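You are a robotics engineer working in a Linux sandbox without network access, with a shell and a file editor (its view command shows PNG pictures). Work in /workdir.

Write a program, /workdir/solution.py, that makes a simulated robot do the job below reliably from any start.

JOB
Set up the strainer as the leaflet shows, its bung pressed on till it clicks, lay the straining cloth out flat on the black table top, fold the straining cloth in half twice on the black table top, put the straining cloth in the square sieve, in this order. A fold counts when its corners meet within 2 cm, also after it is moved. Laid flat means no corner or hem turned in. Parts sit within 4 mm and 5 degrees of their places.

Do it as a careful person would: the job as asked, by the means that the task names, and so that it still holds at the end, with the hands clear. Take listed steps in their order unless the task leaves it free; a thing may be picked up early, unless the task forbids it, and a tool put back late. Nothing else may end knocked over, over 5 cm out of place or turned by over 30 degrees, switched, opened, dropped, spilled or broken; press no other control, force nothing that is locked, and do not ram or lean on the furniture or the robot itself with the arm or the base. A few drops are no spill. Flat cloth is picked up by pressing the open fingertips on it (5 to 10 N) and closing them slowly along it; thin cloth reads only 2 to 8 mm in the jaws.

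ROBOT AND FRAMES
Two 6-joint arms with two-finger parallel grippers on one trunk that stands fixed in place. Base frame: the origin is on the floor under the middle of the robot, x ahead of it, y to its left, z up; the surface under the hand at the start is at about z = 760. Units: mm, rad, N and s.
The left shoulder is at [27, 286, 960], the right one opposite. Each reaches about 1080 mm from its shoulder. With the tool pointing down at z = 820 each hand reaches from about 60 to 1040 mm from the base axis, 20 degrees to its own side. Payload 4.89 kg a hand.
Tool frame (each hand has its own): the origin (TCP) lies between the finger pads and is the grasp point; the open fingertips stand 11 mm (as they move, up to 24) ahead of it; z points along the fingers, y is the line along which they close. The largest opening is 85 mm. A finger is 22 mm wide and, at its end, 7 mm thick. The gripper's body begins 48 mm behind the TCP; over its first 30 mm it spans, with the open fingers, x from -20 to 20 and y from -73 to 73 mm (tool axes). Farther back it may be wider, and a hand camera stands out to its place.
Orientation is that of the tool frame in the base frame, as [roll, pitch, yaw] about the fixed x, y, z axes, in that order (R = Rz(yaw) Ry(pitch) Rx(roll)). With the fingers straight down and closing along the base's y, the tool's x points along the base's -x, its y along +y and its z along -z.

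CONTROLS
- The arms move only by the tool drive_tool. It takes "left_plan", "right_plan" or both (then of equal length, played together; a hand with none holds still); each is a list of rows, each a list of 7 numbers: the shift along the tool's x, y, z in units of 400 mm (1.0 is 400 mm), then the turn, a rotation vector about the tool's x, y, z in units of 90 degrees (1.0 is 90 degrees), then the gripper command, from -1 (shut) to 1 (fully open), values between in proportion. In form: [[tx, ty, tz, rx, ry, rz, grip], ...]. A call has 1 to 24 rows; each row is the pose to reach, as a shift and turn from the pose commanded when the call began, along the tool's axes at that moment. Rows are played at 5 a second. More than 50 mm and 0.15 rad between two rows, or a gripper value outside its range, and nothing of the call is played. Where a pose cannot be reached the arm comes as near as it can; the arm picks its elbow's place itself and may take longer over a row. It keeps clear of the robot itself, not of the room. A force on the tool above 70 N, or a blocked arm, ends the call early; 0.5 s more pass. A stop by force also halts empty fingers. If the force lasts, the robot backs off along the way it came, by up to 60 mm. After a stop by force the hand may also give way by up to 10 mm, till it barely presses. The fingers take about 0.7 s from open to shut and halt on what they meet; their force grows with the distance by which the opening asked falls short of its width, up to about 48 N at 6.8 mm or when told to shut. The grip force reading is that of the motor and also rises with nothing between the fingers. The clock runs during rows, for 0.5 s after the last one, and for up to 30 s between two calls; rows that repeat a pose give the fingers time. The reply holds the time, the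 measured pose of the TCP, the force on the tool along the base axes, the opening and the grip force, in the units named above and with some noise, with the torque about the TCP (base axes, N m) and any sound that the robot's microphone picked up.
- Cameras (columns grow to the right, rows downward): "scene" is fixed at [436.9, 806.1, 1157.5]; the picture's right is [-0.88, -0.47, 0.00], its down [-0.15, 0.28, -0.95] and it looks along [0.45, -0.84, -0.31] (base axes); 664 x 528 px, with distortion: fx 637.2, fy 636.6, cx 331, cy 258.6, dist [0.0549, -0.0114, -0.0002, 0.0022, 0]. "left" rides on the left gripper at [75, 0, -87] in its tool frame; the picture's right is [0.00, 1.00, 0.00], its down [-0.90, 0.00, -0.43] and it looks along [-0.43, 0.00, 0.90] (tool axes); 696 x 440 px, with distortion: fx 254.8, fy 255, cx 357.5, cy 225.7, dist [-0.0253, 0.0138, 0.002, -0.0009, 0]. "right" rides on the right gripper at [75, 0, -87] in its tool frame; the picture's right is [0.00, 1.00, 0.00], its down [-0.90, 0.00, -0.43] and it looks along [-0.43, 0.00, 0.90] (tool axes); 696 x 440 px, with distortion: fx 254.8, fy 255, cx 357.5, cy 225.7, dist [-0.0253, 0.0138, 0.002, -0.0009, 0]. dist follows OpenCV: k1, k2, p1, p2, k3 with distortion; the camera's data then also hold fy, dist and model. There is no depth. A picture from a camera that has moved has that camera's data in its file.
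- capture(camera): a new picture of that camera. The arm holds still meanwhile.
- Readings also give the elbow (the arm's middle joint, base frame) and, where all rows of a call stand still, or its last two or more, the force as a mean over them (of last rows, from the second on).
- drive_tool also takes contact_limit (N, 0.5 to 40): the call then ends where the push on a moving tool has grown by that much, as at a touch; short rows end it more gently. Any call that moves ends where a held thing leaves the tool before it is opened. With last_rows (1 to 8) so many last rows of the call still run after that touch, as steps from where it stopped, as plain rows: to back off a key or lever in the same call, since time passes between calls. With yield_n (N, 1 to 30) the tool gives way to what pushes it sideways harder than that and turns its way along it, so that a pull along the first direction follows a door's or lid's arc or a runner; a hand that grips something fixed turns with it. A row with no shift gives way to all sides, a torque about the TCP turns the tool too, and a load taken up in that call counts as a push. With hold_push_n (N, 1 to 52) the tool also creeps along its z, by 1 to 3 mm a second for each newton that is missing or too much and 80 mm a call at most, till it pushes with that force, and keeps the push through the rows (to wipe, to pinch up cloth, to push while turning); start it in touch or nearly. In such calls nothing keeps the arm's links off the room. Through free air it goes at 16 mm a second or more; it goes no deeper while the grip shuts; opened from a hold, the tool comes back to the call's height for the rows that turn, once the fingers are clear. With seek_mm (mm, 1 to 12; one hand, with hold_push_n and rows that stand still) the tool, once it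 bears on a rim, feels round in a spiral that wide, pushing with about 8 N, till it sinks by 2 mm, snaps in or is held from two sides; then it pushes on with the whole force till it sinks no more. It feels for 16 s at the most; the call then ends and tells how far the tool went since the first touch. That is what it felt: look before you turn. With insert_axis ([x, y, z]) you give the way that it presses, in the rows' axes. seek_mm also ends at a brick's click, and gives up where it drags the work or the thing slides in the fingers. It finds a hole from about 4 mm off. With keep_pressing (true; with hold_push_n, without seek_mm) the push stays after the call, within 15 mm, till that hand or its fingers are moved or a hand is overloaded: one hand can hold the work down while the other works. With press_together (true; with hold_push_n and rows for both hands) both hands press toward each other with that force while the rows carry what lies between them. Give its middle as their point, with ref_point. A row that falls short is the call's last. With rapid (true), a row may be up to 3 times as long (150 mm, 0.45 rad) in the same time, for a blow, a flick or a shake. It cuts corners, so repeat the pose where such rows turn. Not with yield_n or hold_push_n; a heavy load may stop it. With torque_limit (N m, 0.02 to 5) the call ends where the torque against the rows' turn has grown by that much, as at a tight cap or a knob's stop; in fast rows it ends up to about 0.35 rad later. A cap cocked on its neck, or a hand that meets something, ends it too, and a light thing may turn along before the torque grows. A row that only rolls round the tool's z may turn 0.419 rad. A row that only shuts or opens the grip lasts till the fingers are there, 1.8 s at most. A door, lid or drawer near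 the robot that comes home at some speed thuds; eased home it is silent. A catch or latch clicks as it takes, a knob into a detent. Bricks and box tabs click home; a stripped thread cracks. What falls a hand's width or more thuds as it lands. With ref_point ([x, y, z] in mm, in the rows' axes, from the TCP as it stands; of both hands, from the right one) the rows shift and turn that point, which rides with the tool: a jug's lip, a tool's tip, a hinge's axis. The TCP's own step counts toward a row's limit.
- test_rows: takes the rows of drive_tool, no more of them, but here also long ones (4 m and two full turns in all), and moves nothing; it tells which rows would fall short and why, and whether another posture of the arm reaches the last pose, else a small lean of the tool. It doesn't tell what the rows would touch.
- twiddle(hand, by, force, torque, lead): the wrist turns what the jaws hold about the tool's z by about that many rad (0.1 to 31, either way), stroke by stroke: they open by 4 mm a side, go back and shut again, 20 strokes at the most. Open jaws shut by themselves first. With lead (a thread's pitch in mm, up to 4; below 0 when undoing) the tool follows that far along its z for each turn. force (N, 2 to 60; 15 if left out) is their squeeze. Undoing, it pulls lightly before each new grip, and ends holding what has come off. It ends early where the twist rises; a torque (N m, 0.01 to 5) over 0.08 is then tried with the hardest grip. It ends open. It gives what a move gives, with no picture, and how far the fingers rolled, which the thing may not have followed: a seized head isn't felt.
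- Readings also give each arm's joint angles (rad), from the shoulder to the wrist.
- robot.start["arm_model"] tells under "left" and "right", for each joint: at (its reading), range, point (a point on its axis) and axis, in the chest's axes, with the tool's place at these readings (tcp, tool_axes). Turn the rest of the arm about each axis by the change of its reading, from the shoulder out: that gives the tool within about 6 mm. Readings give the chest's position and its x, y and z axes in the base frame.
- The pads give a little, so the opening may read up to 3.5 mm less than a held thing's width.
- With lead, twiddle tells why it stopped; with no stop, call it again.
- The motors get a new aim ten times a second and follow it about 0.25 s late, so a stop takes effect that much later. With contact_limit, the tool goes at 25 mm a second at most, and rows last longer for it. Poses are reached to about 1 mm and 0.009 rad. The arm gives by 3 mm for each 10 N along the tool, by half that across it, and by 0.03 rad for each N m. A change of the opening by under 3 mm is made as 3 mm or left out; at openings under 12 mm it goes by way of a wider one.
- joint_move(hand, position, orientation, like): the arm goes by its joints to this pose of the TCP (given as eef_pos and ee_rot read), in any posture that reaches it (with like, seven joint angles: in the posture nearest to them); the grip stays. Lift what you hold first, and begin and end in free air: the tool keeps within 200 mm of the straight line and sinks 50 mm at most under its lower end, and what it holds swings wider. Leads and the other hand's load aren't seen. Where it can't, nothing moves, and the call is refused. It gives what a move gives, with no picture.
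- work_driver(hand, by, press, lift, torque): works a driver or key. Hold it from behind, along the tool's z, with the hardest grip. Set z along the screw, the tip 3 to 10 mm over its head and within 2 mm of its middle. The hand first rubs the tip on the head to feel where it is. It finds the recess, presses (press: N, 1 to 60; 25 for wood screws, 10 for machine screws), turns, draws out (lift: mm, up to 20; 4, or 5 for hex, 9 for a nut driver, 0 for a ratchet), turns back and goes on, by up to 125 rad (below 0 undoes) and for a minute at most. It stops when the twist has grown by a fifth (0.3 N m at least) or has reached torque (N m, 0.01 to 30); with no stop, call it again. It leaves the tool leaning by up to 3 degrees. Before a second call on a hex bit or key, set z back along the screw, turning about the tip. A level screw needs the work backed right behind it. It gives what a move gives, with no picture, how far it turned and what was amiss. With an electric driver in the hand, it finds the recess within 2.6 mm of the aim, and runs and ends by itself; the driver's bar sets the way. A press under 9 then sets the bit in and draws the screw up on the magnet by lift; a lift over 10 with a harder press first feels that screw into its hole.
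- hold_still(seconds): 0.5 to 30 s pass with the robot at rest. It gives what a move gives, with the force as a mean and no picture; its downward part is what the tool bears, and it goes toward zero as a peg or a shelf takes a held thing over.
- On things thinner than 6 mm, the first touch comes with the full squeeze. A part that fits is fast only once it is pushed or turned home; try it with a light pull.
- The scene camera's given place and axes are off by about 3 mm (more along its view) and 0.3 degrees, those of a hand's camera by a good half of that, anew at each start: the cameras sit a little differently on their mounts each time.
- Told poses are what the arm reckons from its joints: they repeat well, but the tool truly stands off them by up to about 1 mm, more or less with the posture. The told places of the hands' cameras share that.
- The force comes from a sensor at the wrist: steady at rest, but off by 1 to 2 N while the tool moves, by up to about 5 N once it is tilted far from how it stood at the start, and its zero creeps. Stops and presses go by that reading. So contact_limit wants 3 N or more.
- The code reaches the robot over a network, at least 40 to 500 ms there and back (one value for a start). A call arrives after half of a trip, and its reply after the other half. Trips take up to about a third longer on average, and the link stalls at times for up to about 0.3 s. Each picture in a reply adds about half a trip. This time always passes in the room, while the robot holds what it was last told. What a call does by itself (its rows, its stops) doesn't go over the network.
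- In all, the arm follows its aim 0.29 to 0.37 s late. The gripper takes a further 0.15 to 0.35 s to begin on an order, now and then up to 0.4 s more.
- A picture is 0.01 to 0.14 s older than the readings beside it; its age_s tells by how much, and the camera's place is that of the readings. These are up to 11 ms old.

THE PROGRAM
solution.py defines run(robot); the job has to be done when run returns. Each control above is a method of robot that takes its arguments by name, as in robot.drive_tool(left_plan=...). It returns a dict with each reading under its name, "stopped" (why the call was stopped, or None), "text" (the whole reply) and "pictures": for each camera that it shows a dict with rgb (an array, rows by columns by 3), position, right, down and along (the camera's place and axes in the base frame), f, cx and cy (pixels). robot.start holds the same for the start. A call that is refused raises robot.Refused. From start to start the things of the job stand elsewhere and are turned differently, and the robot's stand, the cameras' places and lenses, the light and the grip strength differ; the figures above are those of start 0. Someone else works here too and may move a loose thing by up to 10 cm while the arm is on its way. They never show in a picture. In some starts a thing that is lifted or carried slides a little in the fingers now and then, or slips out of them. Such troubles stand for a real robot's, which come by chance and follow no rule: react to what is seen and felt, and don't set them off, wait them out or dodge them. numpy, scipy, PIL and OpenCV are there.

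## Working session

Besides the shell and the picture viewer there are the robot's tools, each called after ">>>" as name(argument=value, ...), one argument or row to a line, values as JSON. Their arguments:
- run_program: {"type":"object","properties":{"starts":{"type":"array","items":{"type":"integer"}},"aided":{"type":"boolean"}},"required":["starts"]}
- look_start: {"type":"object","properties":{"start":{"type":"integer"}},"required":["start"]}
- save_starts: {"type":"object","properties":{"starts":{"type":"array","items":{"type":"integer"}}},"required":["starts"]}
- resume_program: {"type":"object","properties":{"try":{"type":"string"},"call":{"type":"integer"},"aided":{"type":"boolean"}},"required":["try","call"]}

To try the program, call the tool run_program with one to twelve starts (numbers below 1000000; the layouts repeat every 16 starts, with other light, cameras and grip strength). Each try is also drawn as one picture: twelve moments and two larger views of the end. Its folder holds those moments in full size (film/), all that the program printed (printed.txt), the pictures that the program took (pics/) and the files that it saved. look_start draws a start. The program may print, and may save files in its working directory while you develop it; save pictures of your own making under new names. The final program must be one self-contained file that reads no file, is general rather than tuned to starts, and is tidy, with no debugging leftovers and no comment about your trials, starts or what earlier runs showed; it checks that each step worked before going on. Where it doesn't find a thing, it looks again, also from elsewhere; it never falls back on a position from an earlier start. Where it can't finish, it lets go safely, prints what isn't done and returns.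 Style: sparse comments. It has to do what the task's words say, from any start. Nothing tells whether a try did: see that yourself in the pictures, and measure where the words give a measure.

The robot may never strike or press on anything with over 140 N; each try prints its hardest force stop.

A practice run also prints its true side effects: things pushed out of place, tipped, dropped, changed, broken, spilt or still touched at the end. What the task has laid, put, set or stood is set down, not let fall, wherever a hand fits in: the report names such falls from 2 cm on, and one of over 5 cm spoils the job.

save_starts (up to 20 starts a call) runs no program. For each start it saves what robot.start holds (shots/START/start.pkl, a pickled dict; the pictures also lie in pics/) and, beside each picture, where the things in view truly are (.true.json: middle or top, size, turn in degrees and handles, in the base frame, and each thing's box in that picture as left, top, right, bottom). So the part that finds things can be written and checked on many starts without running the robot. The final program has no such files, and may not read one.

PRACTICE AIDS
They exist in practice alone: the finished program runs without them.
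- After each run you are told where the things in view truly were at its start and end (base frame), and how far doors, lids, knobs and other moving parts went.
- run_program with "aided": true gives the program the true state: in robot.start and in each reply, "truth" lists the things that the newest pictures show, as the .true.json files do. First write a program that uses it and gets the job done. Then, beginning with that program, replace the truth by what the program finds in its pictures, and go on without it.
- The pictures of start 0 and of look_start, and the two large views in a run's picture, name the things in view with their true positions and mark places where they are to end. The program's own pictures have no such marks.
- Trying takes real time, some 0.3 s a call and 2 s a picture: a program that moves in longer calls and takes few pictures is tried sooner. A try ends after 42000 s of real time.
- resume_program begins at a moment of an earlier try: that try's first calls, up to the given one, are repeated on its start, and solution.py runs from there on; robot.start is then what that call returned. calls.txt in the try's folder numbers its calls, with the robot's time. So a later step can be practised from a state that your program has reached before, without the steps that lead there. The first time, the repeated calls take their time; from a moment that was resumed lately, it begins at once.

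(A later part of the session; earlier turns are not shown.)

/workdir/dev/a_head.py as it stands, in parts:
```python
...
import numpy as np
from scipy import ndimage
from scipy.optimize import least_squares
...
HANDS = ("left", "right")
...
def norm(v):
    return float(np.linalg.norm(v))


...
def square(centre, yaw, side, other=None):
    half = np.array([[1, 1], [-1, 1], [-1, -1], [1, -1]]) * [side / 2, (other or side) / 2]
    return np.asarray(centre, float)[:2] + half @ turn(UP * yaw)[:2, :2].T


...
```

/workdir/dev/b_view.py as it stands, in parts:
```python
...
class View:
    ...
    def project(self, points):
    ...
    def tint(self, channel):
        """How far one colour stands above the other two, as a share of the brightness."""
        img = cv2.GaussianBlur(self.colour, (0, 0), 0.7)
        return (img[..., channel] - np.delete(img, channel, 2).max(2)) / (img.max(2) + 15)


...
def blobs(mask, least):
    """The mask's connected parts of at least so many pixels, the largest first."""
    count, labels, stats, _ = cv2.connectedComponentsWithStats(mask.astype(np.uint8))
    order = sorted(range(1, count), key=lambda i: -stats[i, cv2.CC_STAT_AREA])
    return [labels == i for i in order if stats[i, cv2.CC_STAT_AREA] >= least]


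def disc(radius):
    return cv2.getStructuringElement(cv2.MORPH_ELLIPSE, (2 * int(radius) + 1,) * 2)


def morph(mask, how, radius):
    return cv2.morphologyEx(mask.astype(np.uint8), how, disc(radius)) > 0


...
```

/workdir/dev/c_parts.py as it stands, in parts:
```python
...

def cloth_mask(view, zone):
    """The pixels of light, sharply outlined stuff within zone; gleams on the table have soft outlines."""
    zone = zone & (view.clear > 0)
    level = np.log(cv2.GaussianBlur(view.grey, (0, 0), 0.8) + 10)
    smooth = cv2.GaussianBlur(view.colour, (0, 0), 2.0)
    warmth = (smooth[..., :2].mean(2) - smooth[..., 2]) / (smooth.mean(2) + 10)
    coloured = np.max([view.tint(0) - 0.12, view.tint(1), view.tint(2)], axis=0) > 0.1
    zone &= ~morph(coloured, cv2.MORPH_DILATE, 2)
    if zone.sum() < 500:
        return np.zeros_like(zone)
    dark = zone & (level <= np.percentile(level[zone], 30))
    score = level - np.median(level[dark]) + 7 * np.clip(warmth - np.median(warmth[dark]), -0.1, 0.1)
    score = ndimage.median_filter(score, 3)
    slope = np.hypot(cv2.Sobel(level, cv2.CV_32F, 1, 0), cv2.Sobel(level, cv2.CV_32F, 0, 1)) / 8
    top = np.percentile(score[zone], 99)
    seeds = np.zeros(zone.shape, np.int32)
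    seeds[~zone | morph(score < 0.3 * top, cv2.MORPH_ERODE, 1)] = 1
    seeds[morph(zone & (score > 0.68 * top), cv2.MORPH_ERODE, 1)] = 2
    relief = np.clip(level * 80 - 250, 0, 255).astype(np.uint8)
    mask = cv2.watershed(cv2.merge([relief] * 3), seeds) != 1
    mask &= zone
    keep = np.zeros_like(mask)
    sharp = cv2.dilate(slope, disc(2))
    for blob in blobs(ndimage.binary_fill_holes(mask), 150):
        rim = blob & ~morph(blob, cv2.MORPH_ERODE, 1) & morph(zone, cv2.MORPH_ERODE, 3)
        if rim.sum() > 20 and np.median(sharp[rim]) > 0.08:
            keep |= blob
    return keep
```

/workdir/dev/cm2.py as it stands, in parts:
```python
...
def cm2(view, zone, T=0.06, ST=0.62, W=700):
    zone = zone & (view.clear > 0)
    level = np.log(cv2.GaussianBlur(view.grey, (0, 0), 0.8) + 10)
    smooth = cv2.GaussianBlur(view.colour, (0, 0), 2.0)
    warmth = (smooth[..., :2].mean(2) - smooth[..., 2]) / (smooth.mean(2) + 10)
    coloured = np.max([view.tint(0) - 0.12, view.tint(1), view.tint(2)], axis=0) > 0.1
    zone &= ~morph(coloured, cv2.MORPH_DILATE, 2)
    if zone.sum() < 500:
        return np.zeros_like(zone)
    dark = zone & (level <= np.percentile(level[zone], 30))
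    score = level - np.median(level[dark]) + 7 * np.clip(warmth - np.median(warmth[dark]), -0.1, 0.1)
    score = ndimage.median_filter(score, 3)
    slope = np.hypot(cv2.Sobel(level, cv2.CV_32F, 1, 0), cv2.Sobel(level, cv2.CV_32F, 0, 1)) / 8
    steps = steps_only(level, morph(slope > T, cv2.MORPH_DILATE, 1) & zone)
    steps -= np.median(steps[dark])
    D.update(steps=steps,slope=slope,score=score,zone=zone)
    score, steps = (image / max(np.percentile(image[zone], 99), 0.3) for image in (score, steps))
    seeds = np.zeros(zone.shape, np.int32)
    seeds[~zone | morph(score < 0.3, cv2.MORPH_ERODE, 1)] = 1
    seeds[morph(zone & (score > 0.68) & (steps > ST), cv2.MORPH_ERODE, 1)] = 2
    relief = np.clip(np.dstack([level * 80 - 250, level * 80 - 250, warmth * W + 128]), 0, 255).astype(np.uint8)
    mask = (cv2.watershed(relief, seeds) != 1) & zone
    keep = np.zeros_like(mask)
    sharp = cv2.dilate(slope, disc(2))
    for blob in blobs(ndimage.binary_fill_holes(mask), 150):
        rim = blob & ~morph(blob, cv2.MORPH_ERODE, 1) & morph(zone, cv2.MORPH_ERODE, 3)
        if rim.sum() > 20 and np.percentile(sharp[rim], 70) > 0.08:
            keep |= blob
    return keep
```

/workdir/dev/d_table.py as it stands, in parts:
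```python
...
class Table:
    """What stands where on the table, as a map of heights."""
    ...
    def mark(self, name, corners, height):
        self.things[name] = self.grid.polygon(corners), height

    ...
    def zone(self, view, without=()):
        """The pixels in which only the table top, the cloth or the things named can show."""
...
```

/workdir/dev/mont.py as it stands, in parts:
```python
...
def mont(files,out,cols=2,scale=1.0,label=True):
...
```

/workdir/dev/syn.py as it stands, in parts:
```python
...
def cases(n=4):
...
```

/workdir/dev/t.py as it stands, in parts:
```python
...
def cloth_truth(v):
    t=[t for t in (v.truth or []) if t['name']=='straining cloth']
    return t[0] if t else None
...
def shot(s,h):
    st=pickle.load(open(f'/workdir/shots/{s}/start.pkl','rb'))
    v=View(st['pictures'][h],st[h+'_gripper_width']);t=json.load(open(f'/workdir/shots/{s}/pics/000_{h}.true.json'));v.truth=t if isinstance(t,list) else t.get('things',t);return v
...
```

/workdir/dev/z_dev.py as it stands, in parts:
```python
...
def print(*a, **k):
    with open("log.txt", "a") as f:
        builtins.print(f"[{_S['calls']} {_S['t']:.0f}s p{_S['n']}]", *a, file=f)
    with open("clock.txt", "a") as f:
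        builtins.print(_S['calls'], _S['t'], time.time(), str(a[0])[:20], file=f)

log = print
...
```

View /workdir/tmp/a.png

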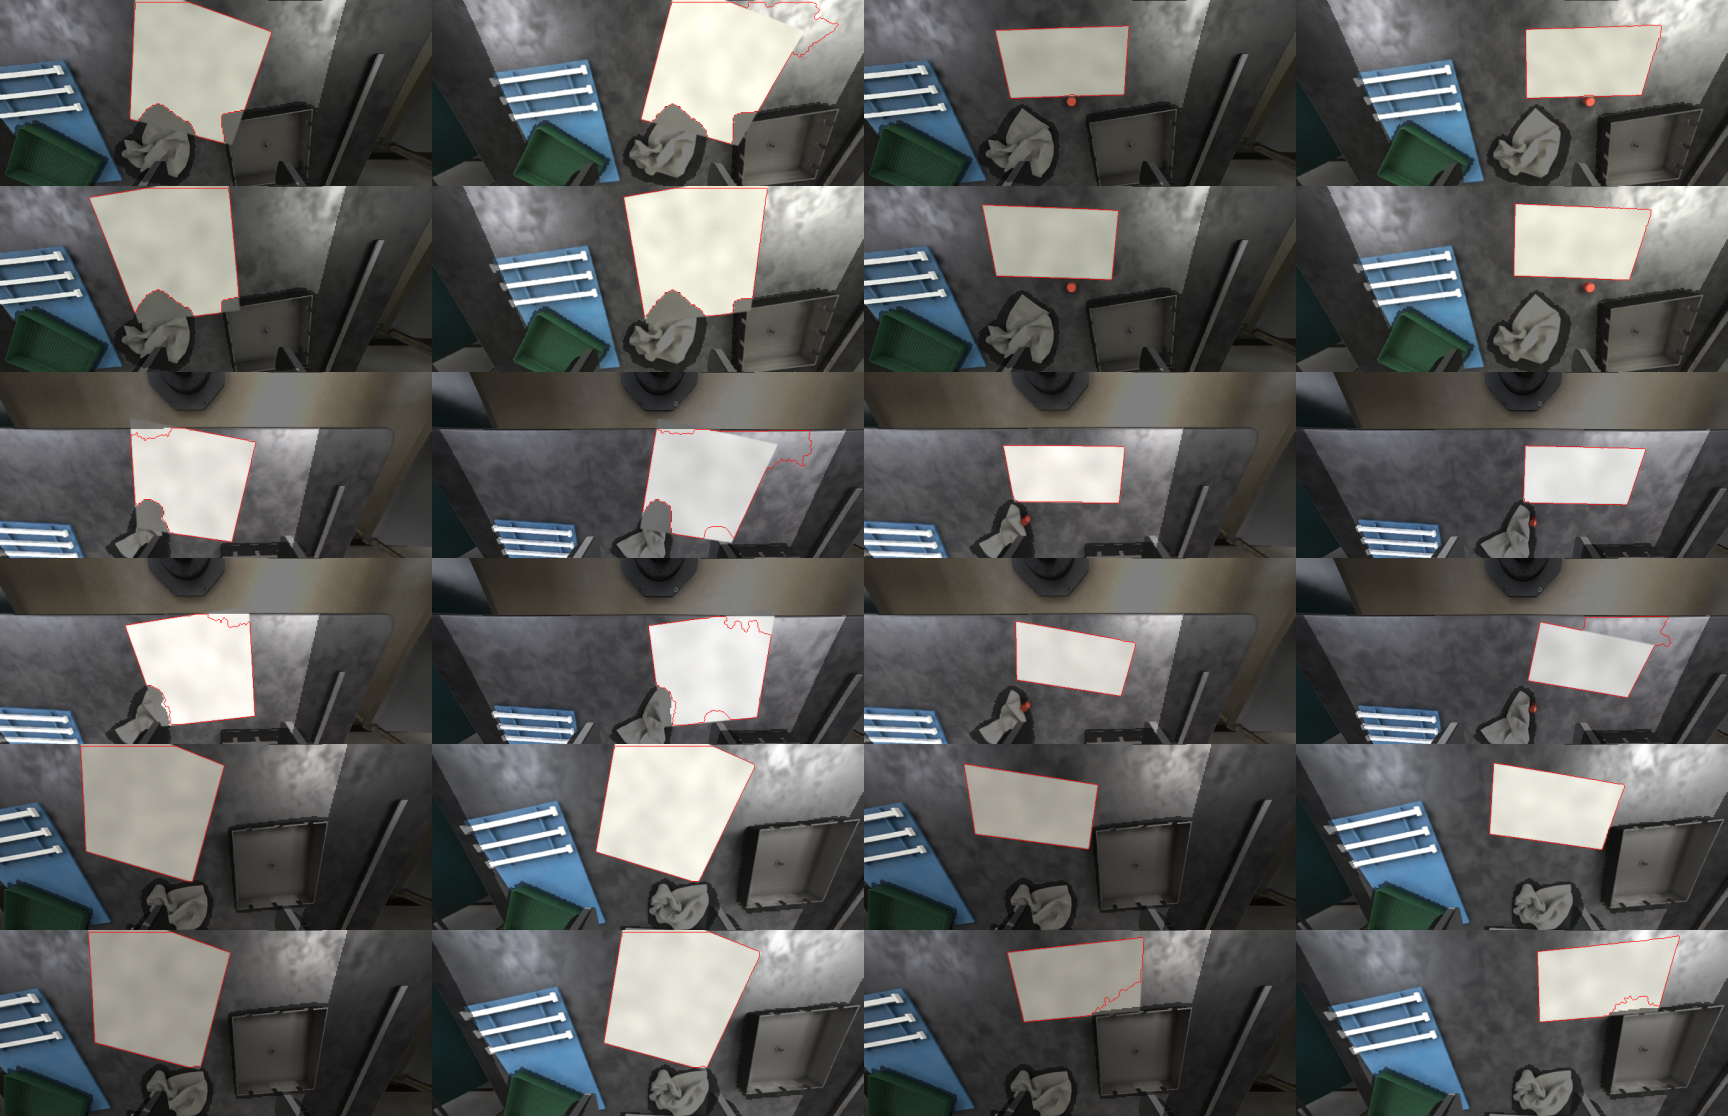

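```bash
cd /workdir && python3 - <<'E'
p='dev/cm2.py';s=open(p).read()
s=s.replace("cv2.MORPH_DILATE, 1) & zone)","cv2.MORPH_DILATE, 1) & morph(zone, cv2.MORPH_ERODE, 3))").replace("0, 255).astype(np.uint8)\n    mask","0, 255).astype(np.uint8) * zone[..., None]\n    mask").replace("ST=0.62","ST=0.72")
open(p,'w').write(s)
E
dev/py <<'E'
from cm2 import *
C=list(cases(12))
Z=[[job.table.zone(v,('board',)) for v in vs] for s,job,poly,vs in C]
def ev(fn):
    ex,mi=[],[]
    for (s,job,poly,vs),zs in zip(C,Z):
        for v,z in zip(vs,zs):
            m=fn(v,z);b=blobs(m,1);m=b[0] if b else m
            t=np.zeros(m.shape,np.uint8);pts=np.vstack([np.linspace(poly[k-1],poly[k],30,endpoint=False) for k in range(4)])
            cv2.fillPoly(t,[v.project(np.c_[pts,np.full(120,762)]).round().astype(np.int32)],1);t=(t>0)&z&(v.clear>0)
            ex.append((m&~morph(t,cv2.MORPH_DILATE,2)).sum());mi.append((~m&morph(t,cv2.MORPH_ERODE,2)).sum())
    ex,mi=np.array(ex),np.array(mi)
    return (ex>20).sum(),(mi>20).sum(),len(ex),np.sort(mi)[-3:]
print('old',ev(cloth_mask))
for ST in (.62,.72,.8):
    for W in (300,700): print(ST,W,ev(lambda v,z:cm2(v,z,ST=ST,W=W)))
E
```

```text
old (np.int64(41), np.int64(0), 72, array([ 8,  9, 14]))
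0.62 300 (np.int64(10), np.int64(0), 72, array([ 8,  9, 14]))
0.62 700 (np.int64(7), np.int64(0), 72, array([ 8,  9, 14]))
0.72 300 (np.int64(8), np.int64(0), 72, array([ 8,  9, 14]))
0.72 700 (np.int64(3), np.int64(0), 72, array([ 8,  9, 14]))
0.8 300 (np.int64(7), np.int64(0), 72, array([ 8,  9, 14]))
0.8 700 (np.int64(2), np.int64(0), 72, array([ 8,  9, 14]))
```

```bash
cd /workdir && dev/py <<'E'
from cm2 import *
res=[]
for s in SHOTS():
    for h in HANDS:
        v=shot(s,h);t=cloth_truth(v)
        if not t or 'box' not in t: continue
        T=Table();T.top[:]=np.linalg.norm(T.grid.xy-t['centre'][:2],axis=2)<330
        T.top&=T.grid.xy[...,0]<t['centre'][0]+150
        for u in v.truth:
            if 'pan' in u['name'] and 'centre' in u: T.mark('pan',square(u['centre'],np.radians(u.get('turn',u.get('turn_deg',0))),250),60)
        z=T.zone(v);a,b=cloth_mask(v,z),cm2(v,z,ST=.76)
        c=v.project(np.array(t['centre']))
        im=bgr(v);im[~z]//=2
        im[a&~morph(a,cv2.MORPH_ERODE,1)]=(255,0,0);im[b&~morph(b,cv2.MORPH_ERODE,1)]=(0,0,255)
        im=cv2.getRectSubPix(im,(280,240),(float(c[0]),float(c[1])));cv2.putText(im,f'{s}{h[0]}',(3,14),0,.5,(0,255,255))
        res.append((morph(a^b,cv2.MORPH_OPEN,1).sum(),(b.sum()-a.sum())/max(a.sum(),1),im))
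res.sort(key=lambda r:-r[0]);print(len(res),[int(r[0]) for r in res],np.median([r[1] for r in res]))
mont([r[2] for r in res[:18]],'/workdir/tmp/a.png',6,1.05)
E
```

```text
72 [305, 297, 277, 237, 226, 210, 194, 186, 175, 166, 158, 155, 107, 98, 96, 93, 77, 69, 52, 35, 30, 30, 22, 19, 17, 8, 5, 5, 5, 5, 0, 0, 0, 0, 0, 0, 0, 0, 0, 0, 0, 0, 0, 0, 0, 0, 0, 0, 0, 0, 0, 0, 0, 0, 0, 0, 0, 0, 0, 0, 0, 0, 0, 0, 0, 0, 0, 0, 0, 0, 0, 0] 0.0007796682358512884
```

View /workdir/tmp/a.png

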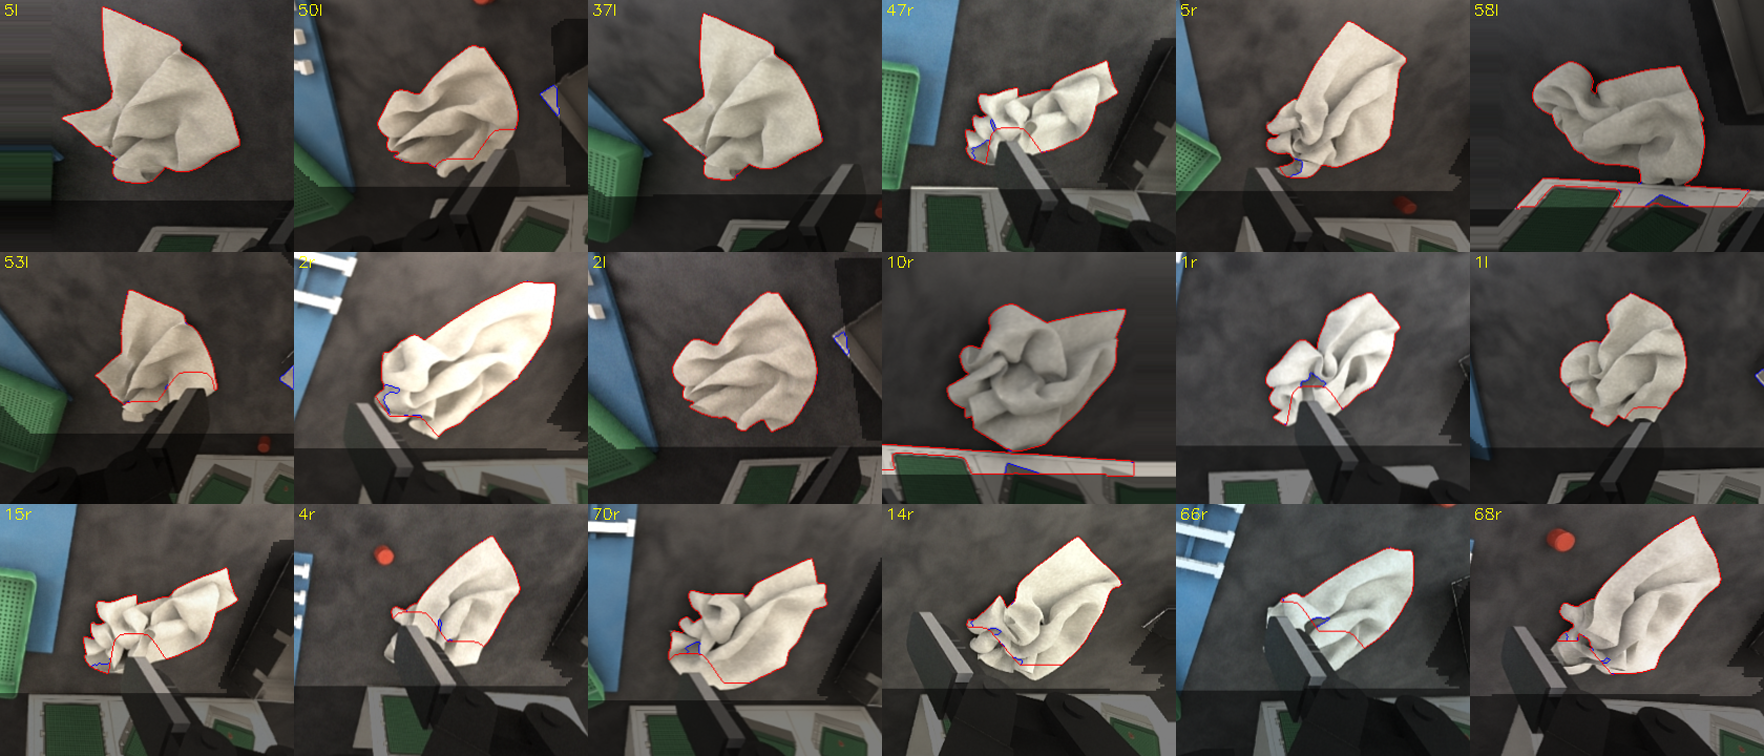

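```bash
cd /workdir && python3 - <<'E'
p='dev/c_parts.py';s=open(p).read()
i=s.index('def cloth_mask')
s=s[:i]+'''def rebuilt_from(level, edges):
    """The picture that is as even as it can be, but for its steps at these edges."""
    steps = [np.diff(level, axis=k, append=level.take([-1], k)) * edges for k in (0, 1)]
    source = sum(np.diff(step, axis=k, prepend=0) for k, step in enumerate(steps))
    rows, cols = (2 * np.cos(np.pi * np.arange(n) / n) - 2 for n in level.shape)
    return fft.idctn(fft.dctn(source) / np.minimum(rows[:, None] + cols, -1e-9))


def cloth_mask(view, zone):
    """The pixels of light, sharply outlined stuff within zone; gleams on the table have soft outlines."""
    coloured = np.max([view.tint(0) - 0.12, view.tint(1), view.tint(2)], axis=0) > 0.1
    zone = zone & (view.clear > 0) & ~morph(coloured, cv2.MORPH_DILATE, 2)
    if zone.sum() < 500:
        return np.zeros_like(zone)
    level = np.log(cv2.GaussianBlur(view.grey, (0, 0), 0.8) + 10)
    slope = np.hypot(cv2.Sobel(level, cv2.CV_32F, 1, 0), cv2.Sobel(level, cv2.CV_32F, 0, 1)) / 8
    smooth = cv2.GaussianBlur(view.colour, (0, 0), 2.0)
    warmth = (smooth[..., :2].mean(2) - smooth[..., 2]) / (smooth.mean(2) + 10)
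    dark, inner = zone & (level <= np.percentile(level[zone], 30)), morph(zone, cv2.MORPH_ERODE, 3)

    def scaled(image):
        image = image - np.median(image[dark])
        return image / max(np.percentile(image[zone], 99), 0.3)

    light = scaled(ndimage.median_filter(level + 7 * np.clip(warmth - np.median(warmth[dark]), -0.1, 0.1), 3))
    outlined = scaled(rebuilt_from(level, morph(slope > 0.06, cv2.MORPH_DILATE, 1) & inner))
    seeds = np.zeros(zone.shape, np.int32)
    seeds[~zone | morph(light < 0.3, cv2.MORPH_ERODE, 1)] = 1
    seeds[morph(zone & (light > 0.68) & (outlined > 0.76), cv2.MORPH_ERODE, 1)] = 2
    relief = np.clip(np.dstack([level * 80 - 250, warmth * 700 + 128, np.full(zone.shape, 255)]), 0, 255)
    mask = (cv2.watershed(relief.astype(np.uint8) * zone[..., None], seeds) != 1) & zone
    keep = np.zeros_like(mask)
    sharp = cv2.dilate(slope, disc(2))
    for blob in blobs(ndimage.binary_fill_holes(mask), 150):
        rim = blob & ~morph(blob, cv2.MORPH_ERODE, 1) & inner
        if rim.sum() > 20 and np.percentile(sharp[rim], 70) > 0.08:
            keep |= blob
    return keep
'''
open(p,'w').write(s)
p='dev/a_head.py';s=open(p).read()
s=s.replace("from scipy import ndimage","from scipy import fft, ndimage");open(p,'w').write(s)
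E
dev/py <<'E'
from cm2 import *
d=0
for s,job,poly,vs in cases(4):
    for v in vs:
        z=job.table.zone(v,('board',));t=time.time();a=cloth_mask(v,z);t=time.time()-t;d=max(d,morph(a^cm2(v,z,ST=.76),cv2.MORPH_OPEN,1).sum())
print(d,t)
E
ls -d runs/*start111; for d in runs/*start111; do grep -v -E "truth|>>" $d/log.txt | grep -A40 "ACT fold" | cut -c1-260 | tail -42; done
```

```text
0 0.1317729949951172
runs/114_start111
runs/115_start111
[390 897s p94] ACT transfer
[392 903s p94] plan [0] [('left', array([455., 177.]), 0.0)]
[398 918s p95] STATE scooped ([(0.0, [443, 199, 7]), (85.2, [440, -460, 257])], [[454, 365, 3], [448, 367, 3], [454, 367, 8], [454, 368, 1]], 'gap', 7)
[401 926s p95] the cloth: the fingers didn't get hold of all layers
[408 936s p97] quad [[384.0, 158.0], [529.0, 228.0], [456.0, 372.0], [313.0, 302.0]] [161. 161. 160. 160.] [3. 4. 4. 2.] 4.1 0.26 0.0
[408 936s p97] box [6.8 4.7] [5.3 4.6 3.6 4.4] [2.8 4.2 3.6 2.1] 4.1 0.0
[408 936s p97] ACT transfer
[410 942s p97] plan [0] [('left', array([455., 195.]), 0.0)]
[416 954s p98] STATE scooped ([(0.5, [443, 220, 8]), (85.2, [440, -460, 258])], [[449, 382, 4], [443, 383, 3], [449, 381, 8], [449, 384, 1]], 'gap', 8)
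[422 972s p100] STATE deeper ([(0.0, [435, 245, 8]), (85.2, [440, -460, 258])], [[444, 397, 3], [438, 399, 3], [444, 397, 7], [445, 399, 1]], 'gap', 7)
[425 980s p100] the cloth: the fingers didn't get hold of all layers
[432 990s p102] quad [[369.0, 191.0], [517.0, 258.0], [447.0, 402.0], [301.0, 336.0]] [162. 161. 160. 161.] [3. 4. 4. 3.] 4.0 0.261 0.0
[432 990s p102] corners [([368, 192], 0.21), ([514, 258], 0.02), ([446, 400], 0.0), ([302, 336], 0.75)] 0.020544100622266758 151.09276987615408
[432 990s p102] ACT bulge st0 0
--
[545 1252s p118] ACT fold
[546 1252s p118] plan [0] [('left', array([388., 280.]), 0.0), ('right', array([419.,  12.]), 0.0)]
[551 1291s p118] pinched [('left', 1.5), ('right', 2.0)]
[553 1300s p118] span 272.29752487650154
[554 1300s p119] lay [423. 126.] [-0.94 -0.34] 1 32 0.25
[559 1308s p120] STATE fold1 ([(1.5, [377, 255, 7]), (1.5, [470, -2, 7])], [[473, 307, 1], [502, 317, 17], [611, 23, 3], [607, 28, 1]], 'gap', 315)
[563 1316s p121] half [615.  25. 760.] [510. 326. 760.] [359. 272. 760.] [2. 3. 1. 1.] [ 3. -2.  0.] 318.5634224951406 160.76221696650467
[563 1316s p121] slants 0.8 0.55
[566 1320s p123] STATE raised [-3. -0.  0.] [-1.  1.  0.] ([(84.8, [484, 149, 322]), (1.5, [486, 13, 57])], [[473, 308, 1], [502, 316, 18], [608, 22, 2], [604, 26, 1]], 'gap', 316)
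[574 1339s p125] STATE shut [16.48 16.89 19.29 15.48] 197.89159 ([(2.0, [576, 39, 23]), (1.5, [473, 2, 27])], [[475, 306, 1], [503, 314, 18], [605, 33, 48], [608, 31, 33]], 'gap', 307)
[577 1350s p126] STATE down 0.8 ([(2.0, [490, 290, 12]), (2.0, [381, 255, 11])], [[472, 310, 3], [502, 318, 10], [506, 322, 27], [512, 311, 30]], 'gap', 48)
[580 1357s p127] STATE off ([(18.5, [483, 319, 99]), (18.5, [351, 244, 99])], [[471, 314, 1], [499, 327, 2], [501, 332, 3], [510, 324, 6]], 'gap', 40)
[585 1368s p129] sieve [679.39 359.01 844.34   1.49  -0.    -0.  ] 1.0
[588 1374s p131] quad [[409.0, 130.0], [561.0, 188.0], [511.0, 336.0], [353.0, 275.0]] [163. 157. 169. 156.] [3. 2. 9. 2.] 8.0 0.266 0.0
[588 1374s p131] box [14.2  4.3] [ 6.9  0.5 12.7 -0.4] [2.9 2.3 8.6 2.2] 8.0 0.0
[588 1374s p131] ACT transfer
[590 1379s p131] plan [0] [('left', array([484., 161.]), 0.0)]
[596 1391s p132] STATE scooped ([(2.8, [478, 179, 7]), (85.2, [441, -460, 259])], [[467, 320, 1], [496, 334, 3], [497, 339, 3], [511, 320, 6]], 'gap', 44)
[602 1409s p134] STATE deeper ([(2.5, [468, 203, 9]), (85.2, [441, -460, 259])], [[461, 335, 1], [490, 349, 3], [491, 353, 4], [505, 333, 7]], 'gap', 44)
[608 1428s p136] STATE deeper ([(3.2, [459, 227, 7]), (85.2, [441, -460, 259])], [[458, 350, 1], [487, 364, 3], [489, 368, 4], [502, 345, 7]], 'gap', 44)
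[622 1460s p141] in sieve [155. 168. 161. 155.] 1.048380173998342 0.0 (array([2.15, 5.23, 5.48, 1.51]), 4.273066645011946)
[622 1460s p141] box [10.4  8.5] [-0.9 11.9  5.2 -1.2] [2.2 5.2 5.5 1.5] 4.3 100.0
[623 1460s p142] FINISHED [[759. 417. 814.]
 [763. 413. 819.]
 [764. 413. 820.]
 [766. 388. 820.]]
[623 1460s p142] The job is done.
```

```bash
cd /workdir && for d in runs/11[1-5]_*; do echo $d; grep -v -E ">>" $d/log.txt | grep -B3 -E "ACT fold" | grep -E "quad|truth" | cut -c1-200; grep -E "STATE (fold1|off)|box|FINISHED" $d/log.txt | sed -E 's/\(\[\(.*\)\], //' | cut -c1-160; done 2>/dev/null | tail -80
```

```text
[81 684s p28] FINISHED [[814. 427. 814.]
runs/114_start111
runs/114_start39
runs/114_start40
runs/114_start48
runs/114_start58
runs/114_start66
runs/115_start111
[301 697s p68]    truth [[544, 289, 762], [551, -21, 764], [239, -28, 766], [230, 287, 761]] 768.0 0.99 [310 312 315 314]
[302 697s p69]    truth [[544, 289, 762], [551, -21, 764], [239, -28, 766], [230, 287, 761]] 768.0 0.99 [310 312 315 314]
[302 697s p69] quad [[240.0, -26.0], [557.0, -19.0], [547.0, 295.0], [232.0, 286.0]] [317. 314. 316. 312.] [1. 3. 5. 2.] 5.2 1.011 0.018957345971563982
[544 1252s p117]    truth [[230, 284, 766], [539, 314, 764], [574, 3, 764], [261, -24, 761]] 767.0 0.98 [310 312 314 309]
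[545 1252s p118]    truth [[230, 284, 766], [539, 314, 764], [574, 3, 764], [261, -24, 761]] 767.0 0.98 [310 312 314 309]
[545 1252s p118] quad [[264.0, -22.0], [579.0, 1.0], [545.0, 317.0], [226.0, 287.0]] [316. 317. 320. 311.] [0. 5. 3. 4.] 8.8 1.002 0.0
[316 749s p71] STATE fold1 [[467, 331, 3], [621, 62, 7], [621, 58, 4], [467, 333, 1]], 'gap', 315)
[337 800s p78] STATE off [[470, 329, 3], [464, 331, 3], [470, 330, 8], [470, 332, 1]], 'gap', 7)
[345 817s p82] box [7.4 5.7] [7.1 2.8 3.7 4.6] [2.7 2.5 3.8 3.1] 3.2 0.0
[372 864s p91] box [7.4 5.4] [7.1 4.2 3.5 4.2] [2.8 4.4 3.5 2. ] 3.0 0.0
[390 897s p94] box [6.4 4.3] [5.8 4.4 3.4 4.4] [2.5 4.5 3.7 1.7] 5.1 0.0
[408 936s p97] box [6.8 4.7] [5.3 4.6 3.6 4.4] [2.8 4.2 3.6 2.1] 4.1 0.0
[559 1308s p120] STATE fold1 [[473, 307, 1], [502, 317, 17], [611, 23, 3], [607, 28, 1]], 'gap', 315)
[580 1357s p127] STATE off [[471, 314, 1], [499, 327, 2], [501, 332, 3], [510, 324, 6]], 'gap', 40)
[588 1374s p131] box [14.2  4.3] [ 6.9  0.5 12.7 -0.4] [2.9 2.3 8.6 2.2] 8.0 0.0
[622 1460s p141] box [10.4  8.5] [-0.9 11.9  5.2 -1.2] [2.2 5.2 5.5 1.5] 4.3 100.0
[623 1460s p142] FINISHED [[759. 417. 814.]
runs/115_start39
[287 581s p73]    truth [[250, -116, 764], [566, -106, 761], [554, 208, 761], [247, 194, 764]] 767.0 1.0 [316 314 307 310]
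[288 581s p74]    truth [[250, -116, 764], [566, -106, 761], [554, 208, 761], [247, 194, 764]] 767.0 1.0 [316 314 307 310]
[288 581s p74] quad [[249.0, -114.0], [563.0, -106.0], [559.0, 205.0], [247.0, 200.0]] [314. 310. 311. 314.] [0. 2. 5. 3.] 6.5 1.013 0.047619047619047616
[506 1101s p111]    truth [[635, 190, 761], [325, 190, 761], [317, -121, 761], [628, -118, 763]] 768.0 0.98 [310 311 311 308]
[507 1101s p112]    truth [[635, 190, 761], [325, 190, 761], [317, -121, 761], [628, -118, 763]] 768.0 0.98 [310 311 311 308]
[507 1101s p112] quad [[312.0, -122.0], [627.0, -121.0], [630.0, 192.0], [320.0, 193.0]] [315. 313. 310. 316.] [7. 4. 2. 5.] 5.4 1.001 0.0
[302 624s p76] STATE fold1 [[509, -114, 1], [510, -107, 2], [449, 199, 1], [450, 196, 1]], 'gap', 318)
[323 673s p83] STATE off [[459, 196, 6], [454, 199, 2], [451, 198, 1], [453, 193, 1]], 'gap', 9)
[331 688s p87] box [8.8 7. ] [3.2 4.4 7.9 3.6] [2.6 2.4 3.8 1.5] 3.8 0.0
[349 720s p90] box [9.7 6.3] [2.5 6.  8.6 3.9] [3.3 4.4 4.8 1.4] 5.0 0.0
[369 761s p93] box [8.6 5.2] [3.1 3.9 7.7 3.7] [2.7 3.3 3.6 2. ] 6.0 0.0
[389 802s p96] box [9.4 6.2] [3.1 4.6 8.6 2.2] [1.6 3.5 3.4 1.9] 5.9 0.0
[521 1141s p114] STATE fold1 [[456, 215, 1], [451, 208, 1], [559, -83, 4], [561, -77, 5]], 'gap', 315)
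[542 1189s p121] STATE off [[454, 215, 1], [451, 207, 1], [452, 212, 4], [453, 213, 2]], 'gap', 8)
    _do_cloth(job); print("FINISHED", peek(job))
runs/115_start40
runs/115_start48
[274 514s p65]    truth [[388, -158, 761], [701, -133, 765], [666, 182, 761], [356, 150, 765]] 770.0 0.98 [314 316 311 309]
[275 514s p66]    truth [[388, -158, 761], [701, -133, 765], [666, 182, 761], [356, 150, 765]] 770.0 0.98 [314 316 311 309]
[275 514s p66] quad [[387.0, -159.0], [702.0, -134.0], [665.0, 183.0], [353.0, 153.0]] [316. 319. 313. 314.] [3. 2. 1. 6.] 4.5 1.001 0.044233807266982623
[322 617s p75]    truth [[439, -163, 761], [738, -168, 761], [746, 140, 766], [434, 147, 765]] 770.0 0.99 [299 308 312 310]
[323 617s p76]    truth [[439, -163, 761], [738, -168, 761], [746, 140, 766], [434, 147, 765]] 770.0 0.99 [299 308 312 310]
[323 617s p76] quad [[435.0, -163.0], [740.0, -165.0], [744.0, 147.0], [432.0, 148.0]] [306. 312. 312. 312.] [5. 4. 4. 1.] 6.1 0.99 0.0
[386 759s p87]    truth [[431, -152, 761], [739, -156, 761], [744, 159, 761], [429, 157, 763]] 769.0 0.99 [308 315 315 309]
[387 759s p88]    truth [[431, -152, 761], [739, -156, 761], [744, 159, 761], [429, 157, 763]] 769.0 0.99 [308 315 315 309]
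[387 759s p88] quad [[426.0, -153.0], [739.0, -157.0], [743.0, 161.0], [426.0, 158.0]] [314. 318. 317. 311.] [5. 5. 3. 2.] 4.4 1.018 0.0
[469 941s p102]    truth [[436, -133, 761], [744, -159, 761], [754, 148, 761], [446, 174, 765]] 770.0 0.95 [309 307 309 307]
[470 941s p103]    truth [[436, -133, 761], [744, -159, 761], [754, 148, 761], [446, 174, 765]] 770.0 0.95 [309 307 309 307]
[470 941s p103] quad [[433.0, -133.0], [745.0, -159.0], [754.0, 152.0], [444.0, 178.0]] [312. 310. 311. 311.] [4. 4. 4. 3.] 5.1 0.976 0.0
[537 1098s p115]    truth [[438, -176, 761], [743, -179, 761], [747, 127, 761], [440, 134, 765]] 772.0 0.97 [305 306 307 310]
[538 1098s p116]    truth [[438, -176, 761], [743, -179, 761], [747, 127, 761], [440, 134, 765]] 772.0 0.97 [305 306 307 310]
[538 1098s p116] quad [[434.0, -178.0], [744.0, -176.0], [745.0, 131.0], [438.0, 137.0]] [310. 307. 307. 314.] [4. 3. 3. 2.] 6.2 0.988 0.0
[600 1236s p127]    truth [[443, -168, 761], [756, -152, 763], [740, 159, 764], [425, 148, 763]] 766.0 1.0 [313 311 315 316]
[601 1236s p128]    truth [[443, -168, 761], [756, -152, 763], [740, 159, 764], [425, 148, 763]] 766.0 1.0 [313 311 315 316]
[601 1236s p128] quad [[441.0, -167.0], [755.0, -152.0], [740.0, 164.0], [423.0, 150.0]] [315. 316. 317. 317.] [2. 1. 3. 2.] 5.0 1.019 0.0
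[289 543s p68] STATE fold1 [[579, -95, 4], [579, -99, 5], [581, 218, 4], [579, 219, 2]], 'gap', 318)
[337 660s p78] STATE fold1 [[518, -115, 4], [574, -100, 1], [579, 215, 3], [579, 193, 1]], 'gap', 335)
[401 796s p90] STATE fold1 [[577, -93, 4], [580, -94, 5], [581, 219, 2], [577, 220, 1]], 'gap', 314)
[484 977s p105] STATE fold1 [[578, -95, 2], [579, -100, 3], [579, 214, 5], [579, 220, 6]], 'gap', 320)
[552 1139s p118] STATE fold1 [[574, -98, 7], [577, -97, 8], [581, 212, 4], [580, 215, 2]], 'gap', 313)
[615 1274s p130] STATE fold1 [[578, -97, 6], [579, -97, 7], [580, 215, 3], [580, 220, 3]], 'gap', 317)
runs/115_start58
[330 681s p83]    truth [[276, 182, 761], [284, -130, 761], [600, -117, 761], [584, 191, 761]] 767.0 0.98 [312 316 308 308]
[331 681s p84]    truth [[276, 182, 761], [284, -130, 761], [600, -117, 761], [584, 191, 761]] 767.0 0.98 [312 316 308 308]
[331 681s p84] quad [[284.0, -129.0], [602.0, -120.0], [583.0, 194.0], [273.0, 183.0]] [317. 314. 310. 312.] [2. 4. 4. 4.] 6.1 1.0 0.0
[345 723s p86] STATE fold1 [[534, 135, 5], [484, -174, 1], [486, -177, 1], [537, 128, 5]], 'gap', 315)
runs/115_start66
[522 1133s p98]    truth [[664, -270, 761], [714, 40, 770], [415, 94, 761], [353, -210, 761]] 770.0 0.99 [314 303 310 316]
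[523 1133s p99]    truth [[664, -270, 761], [714, 40, 770], [415, 94, 761], [353, -210, 761]] 770.0 0.99 [314 303 310 316]
[523 1133s p99] quad [[353.0, -212.0], [665.0, -271.0], [721.0, 37.0], [414.0, 98.0]] [318. 312. 313. 316.] [2. 2. 3. 6.] 5.6 1.01 0.026813880126182965
[537 1182s p101] STATE fold1 [[560, -96, 7], [448, 196, 10], [450, 195, 1], [557, -99, 6]], 'gap', 314)
[558 1230s p108] STATE off [[445, 195, 6], [450, 197, 5], [451, 193, 1], [450, 192, 5]], 'gap', 8)
[566 1246s p112] box [8.5 5.1] [7.7 3.7 0.  3.7] [3.5 3.6 1.6 2. ] 2.9 0.0
[594 1312s p120] box [ 4.7 18.3] [ 4.5 15.3 -4.7 12.1] [2.9 2.1 3.1 4. ] 4.5 0.0
```

```bash
cd /workdir && nproc; free -g | head -2; grep -v ">>" runs/115_start66/log.txt | grep -A14 "ACT transfer" | cut -c1-200; for s in 66 39 111 48 58; do python3 - <<E
L=[l.split() for l in open('/workdir/runs/115_start$s/clock.txt') if l[0].isdigit()]
t0=float(L[0][2]);a=[l for l in L if len(l)>3 and l[3]=='ASSEMBLED']
print($s,'total min',round((float(L[-1][2])-t0)/60),'sim',L[-1][1],'assembled at',a and (round((float(a[0][2])-t0)/60),a[0][1]))
E
done; grep -h -E "in sieve|box|FINISHED" -A3 runs/11[3]_*/log.txt runs/110_*/log.txt | grep -v truth | cut -c1-200 | tail -22
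```

```text
2
               total        used        free      shared  buff/cache   available
Mem:               3           0           3           0           0           3
[566 1246s p112] ACT transfer
[568 1251s p112] plan [0] [('left', array([431.,  24.]), 0.0)]
[574 1262s p113] STATE scooped ([(1.6, [424, 43, 7]), (85.1, [440, -461, 260])], [[443, 201, 6], [445, 210, 10], [447, 208, 1], [449, 196, 4]], 'gap', 15)
[580 1280s p115] STATE deeper ([(2.9, [416, 67, 7]), (85.1, [441, -461, 260])], [[439, 217, 6], [441, 227, 10], [443, 225, 1], [445, 212, 4]], 'gap', 16)
[581 1280s p116]    truth [[439, 217, 766], [441, 227, 770], [443, 225, 761], [445, 212, 764]] 777.0 0.26 [10  9 13  8]
[583 1286s p117]    truth [[454, 161, 793], [454, 149, 767], [462, 141, 776], [455, 164, 804]] 943.0 0.07 [28 14 36 11]
[586 1292s p118]    truth [[610, 397, 894], [611, 383, 867], [618, 372, 875], [610, 400, 905]] 1044.0 0.07 [30 15 41 11]
[589 1302s p119]    truth [[671, 311, 816], [652, 333, 823], [662, 331, 814], [675, 309, 816]] 833.0 0.27 [29 13 25  4]
[594 1312s p120]    truth [[671, 312, 816], [652, 333, 823], [661, 331, 814], [674, 310, 816]] 828.0 0.28 [29 12 24  3]
[594 1312s p120] in sieve [160. 171. 151. 168.] 1.0894945270620344 0.0 (array([2.86, 2.12, 3.05, 3.99]), 4.51947147690413)
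[594 1312s p120] box [ 4.7 18.3] [ 4.5 15.3 -4.7 12.1] [2.9 2.1 3.1 4. ] 4.5 0.0
[595 1312s p120] plan [0] [('left', array([637., 221.]), 0.0)]
[600 1325s p120] pinched [('left', 11.5)]
[611 1358s p121]    truth [[451, -20, 763], [591, -52, 773], [568, -112, 765], [449, -3, 765]] 798.0 0.26 [143  64 161  17]
[612 1358s p122]    truth [[451, -20, 763], [591, -52, 773], [568, -112, 765], [449, -3, 765]] 798.0 0.26 [143  64 161  17]
66 total min 122 sim 1592.4 assembled at (8, '420.8')
39 total min 82 sim 1578.5 assembled at (8, '413.1')
111 total min 111 sim 1460.4 assembled at (6, '287.1')
48 total min 96 sim 1345.8 assembled at (8, '343.7')
58 total min 83 sim 1242.8 assembled at (8, '376.0')
[51 618s p19] box [11.5  4. ] [10.1  5.9 13.1 -6.7] [1.8 6.  8.1 4.9] 8.3 0.0
[51 618s p19] ACT transfer
[53 622s p19] plan [0] [('left', array([482.,  55.]), 0.0)]
[59 633s p20] STATE scooped ([(2.4, [483, 75, 7]), (85.0, [440, -460, 260])], [[556, 215, 1], [560, 214, 13], [558, 222, 1], [557, 213, 2]], 'gap', 14)
--
[80 684s p27] in sieve [158. 162. 158. 160.] 1.0290663129635533 0.0 (array([2.9 , 2.79, 3.61, 3.36]), 3.7873118564357884)
[80 684s p27] box [6.8 2.9] [2.1 5.6 2.1 4. ] [2.9 2.8 3.6 3.4] 3.8 0.0
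[81 684s p28] FINISHED [[814. 427. 814.]
 [811. 430. 825.]
 [812. 435. 815.]
 [811. 436. 814.]]
```

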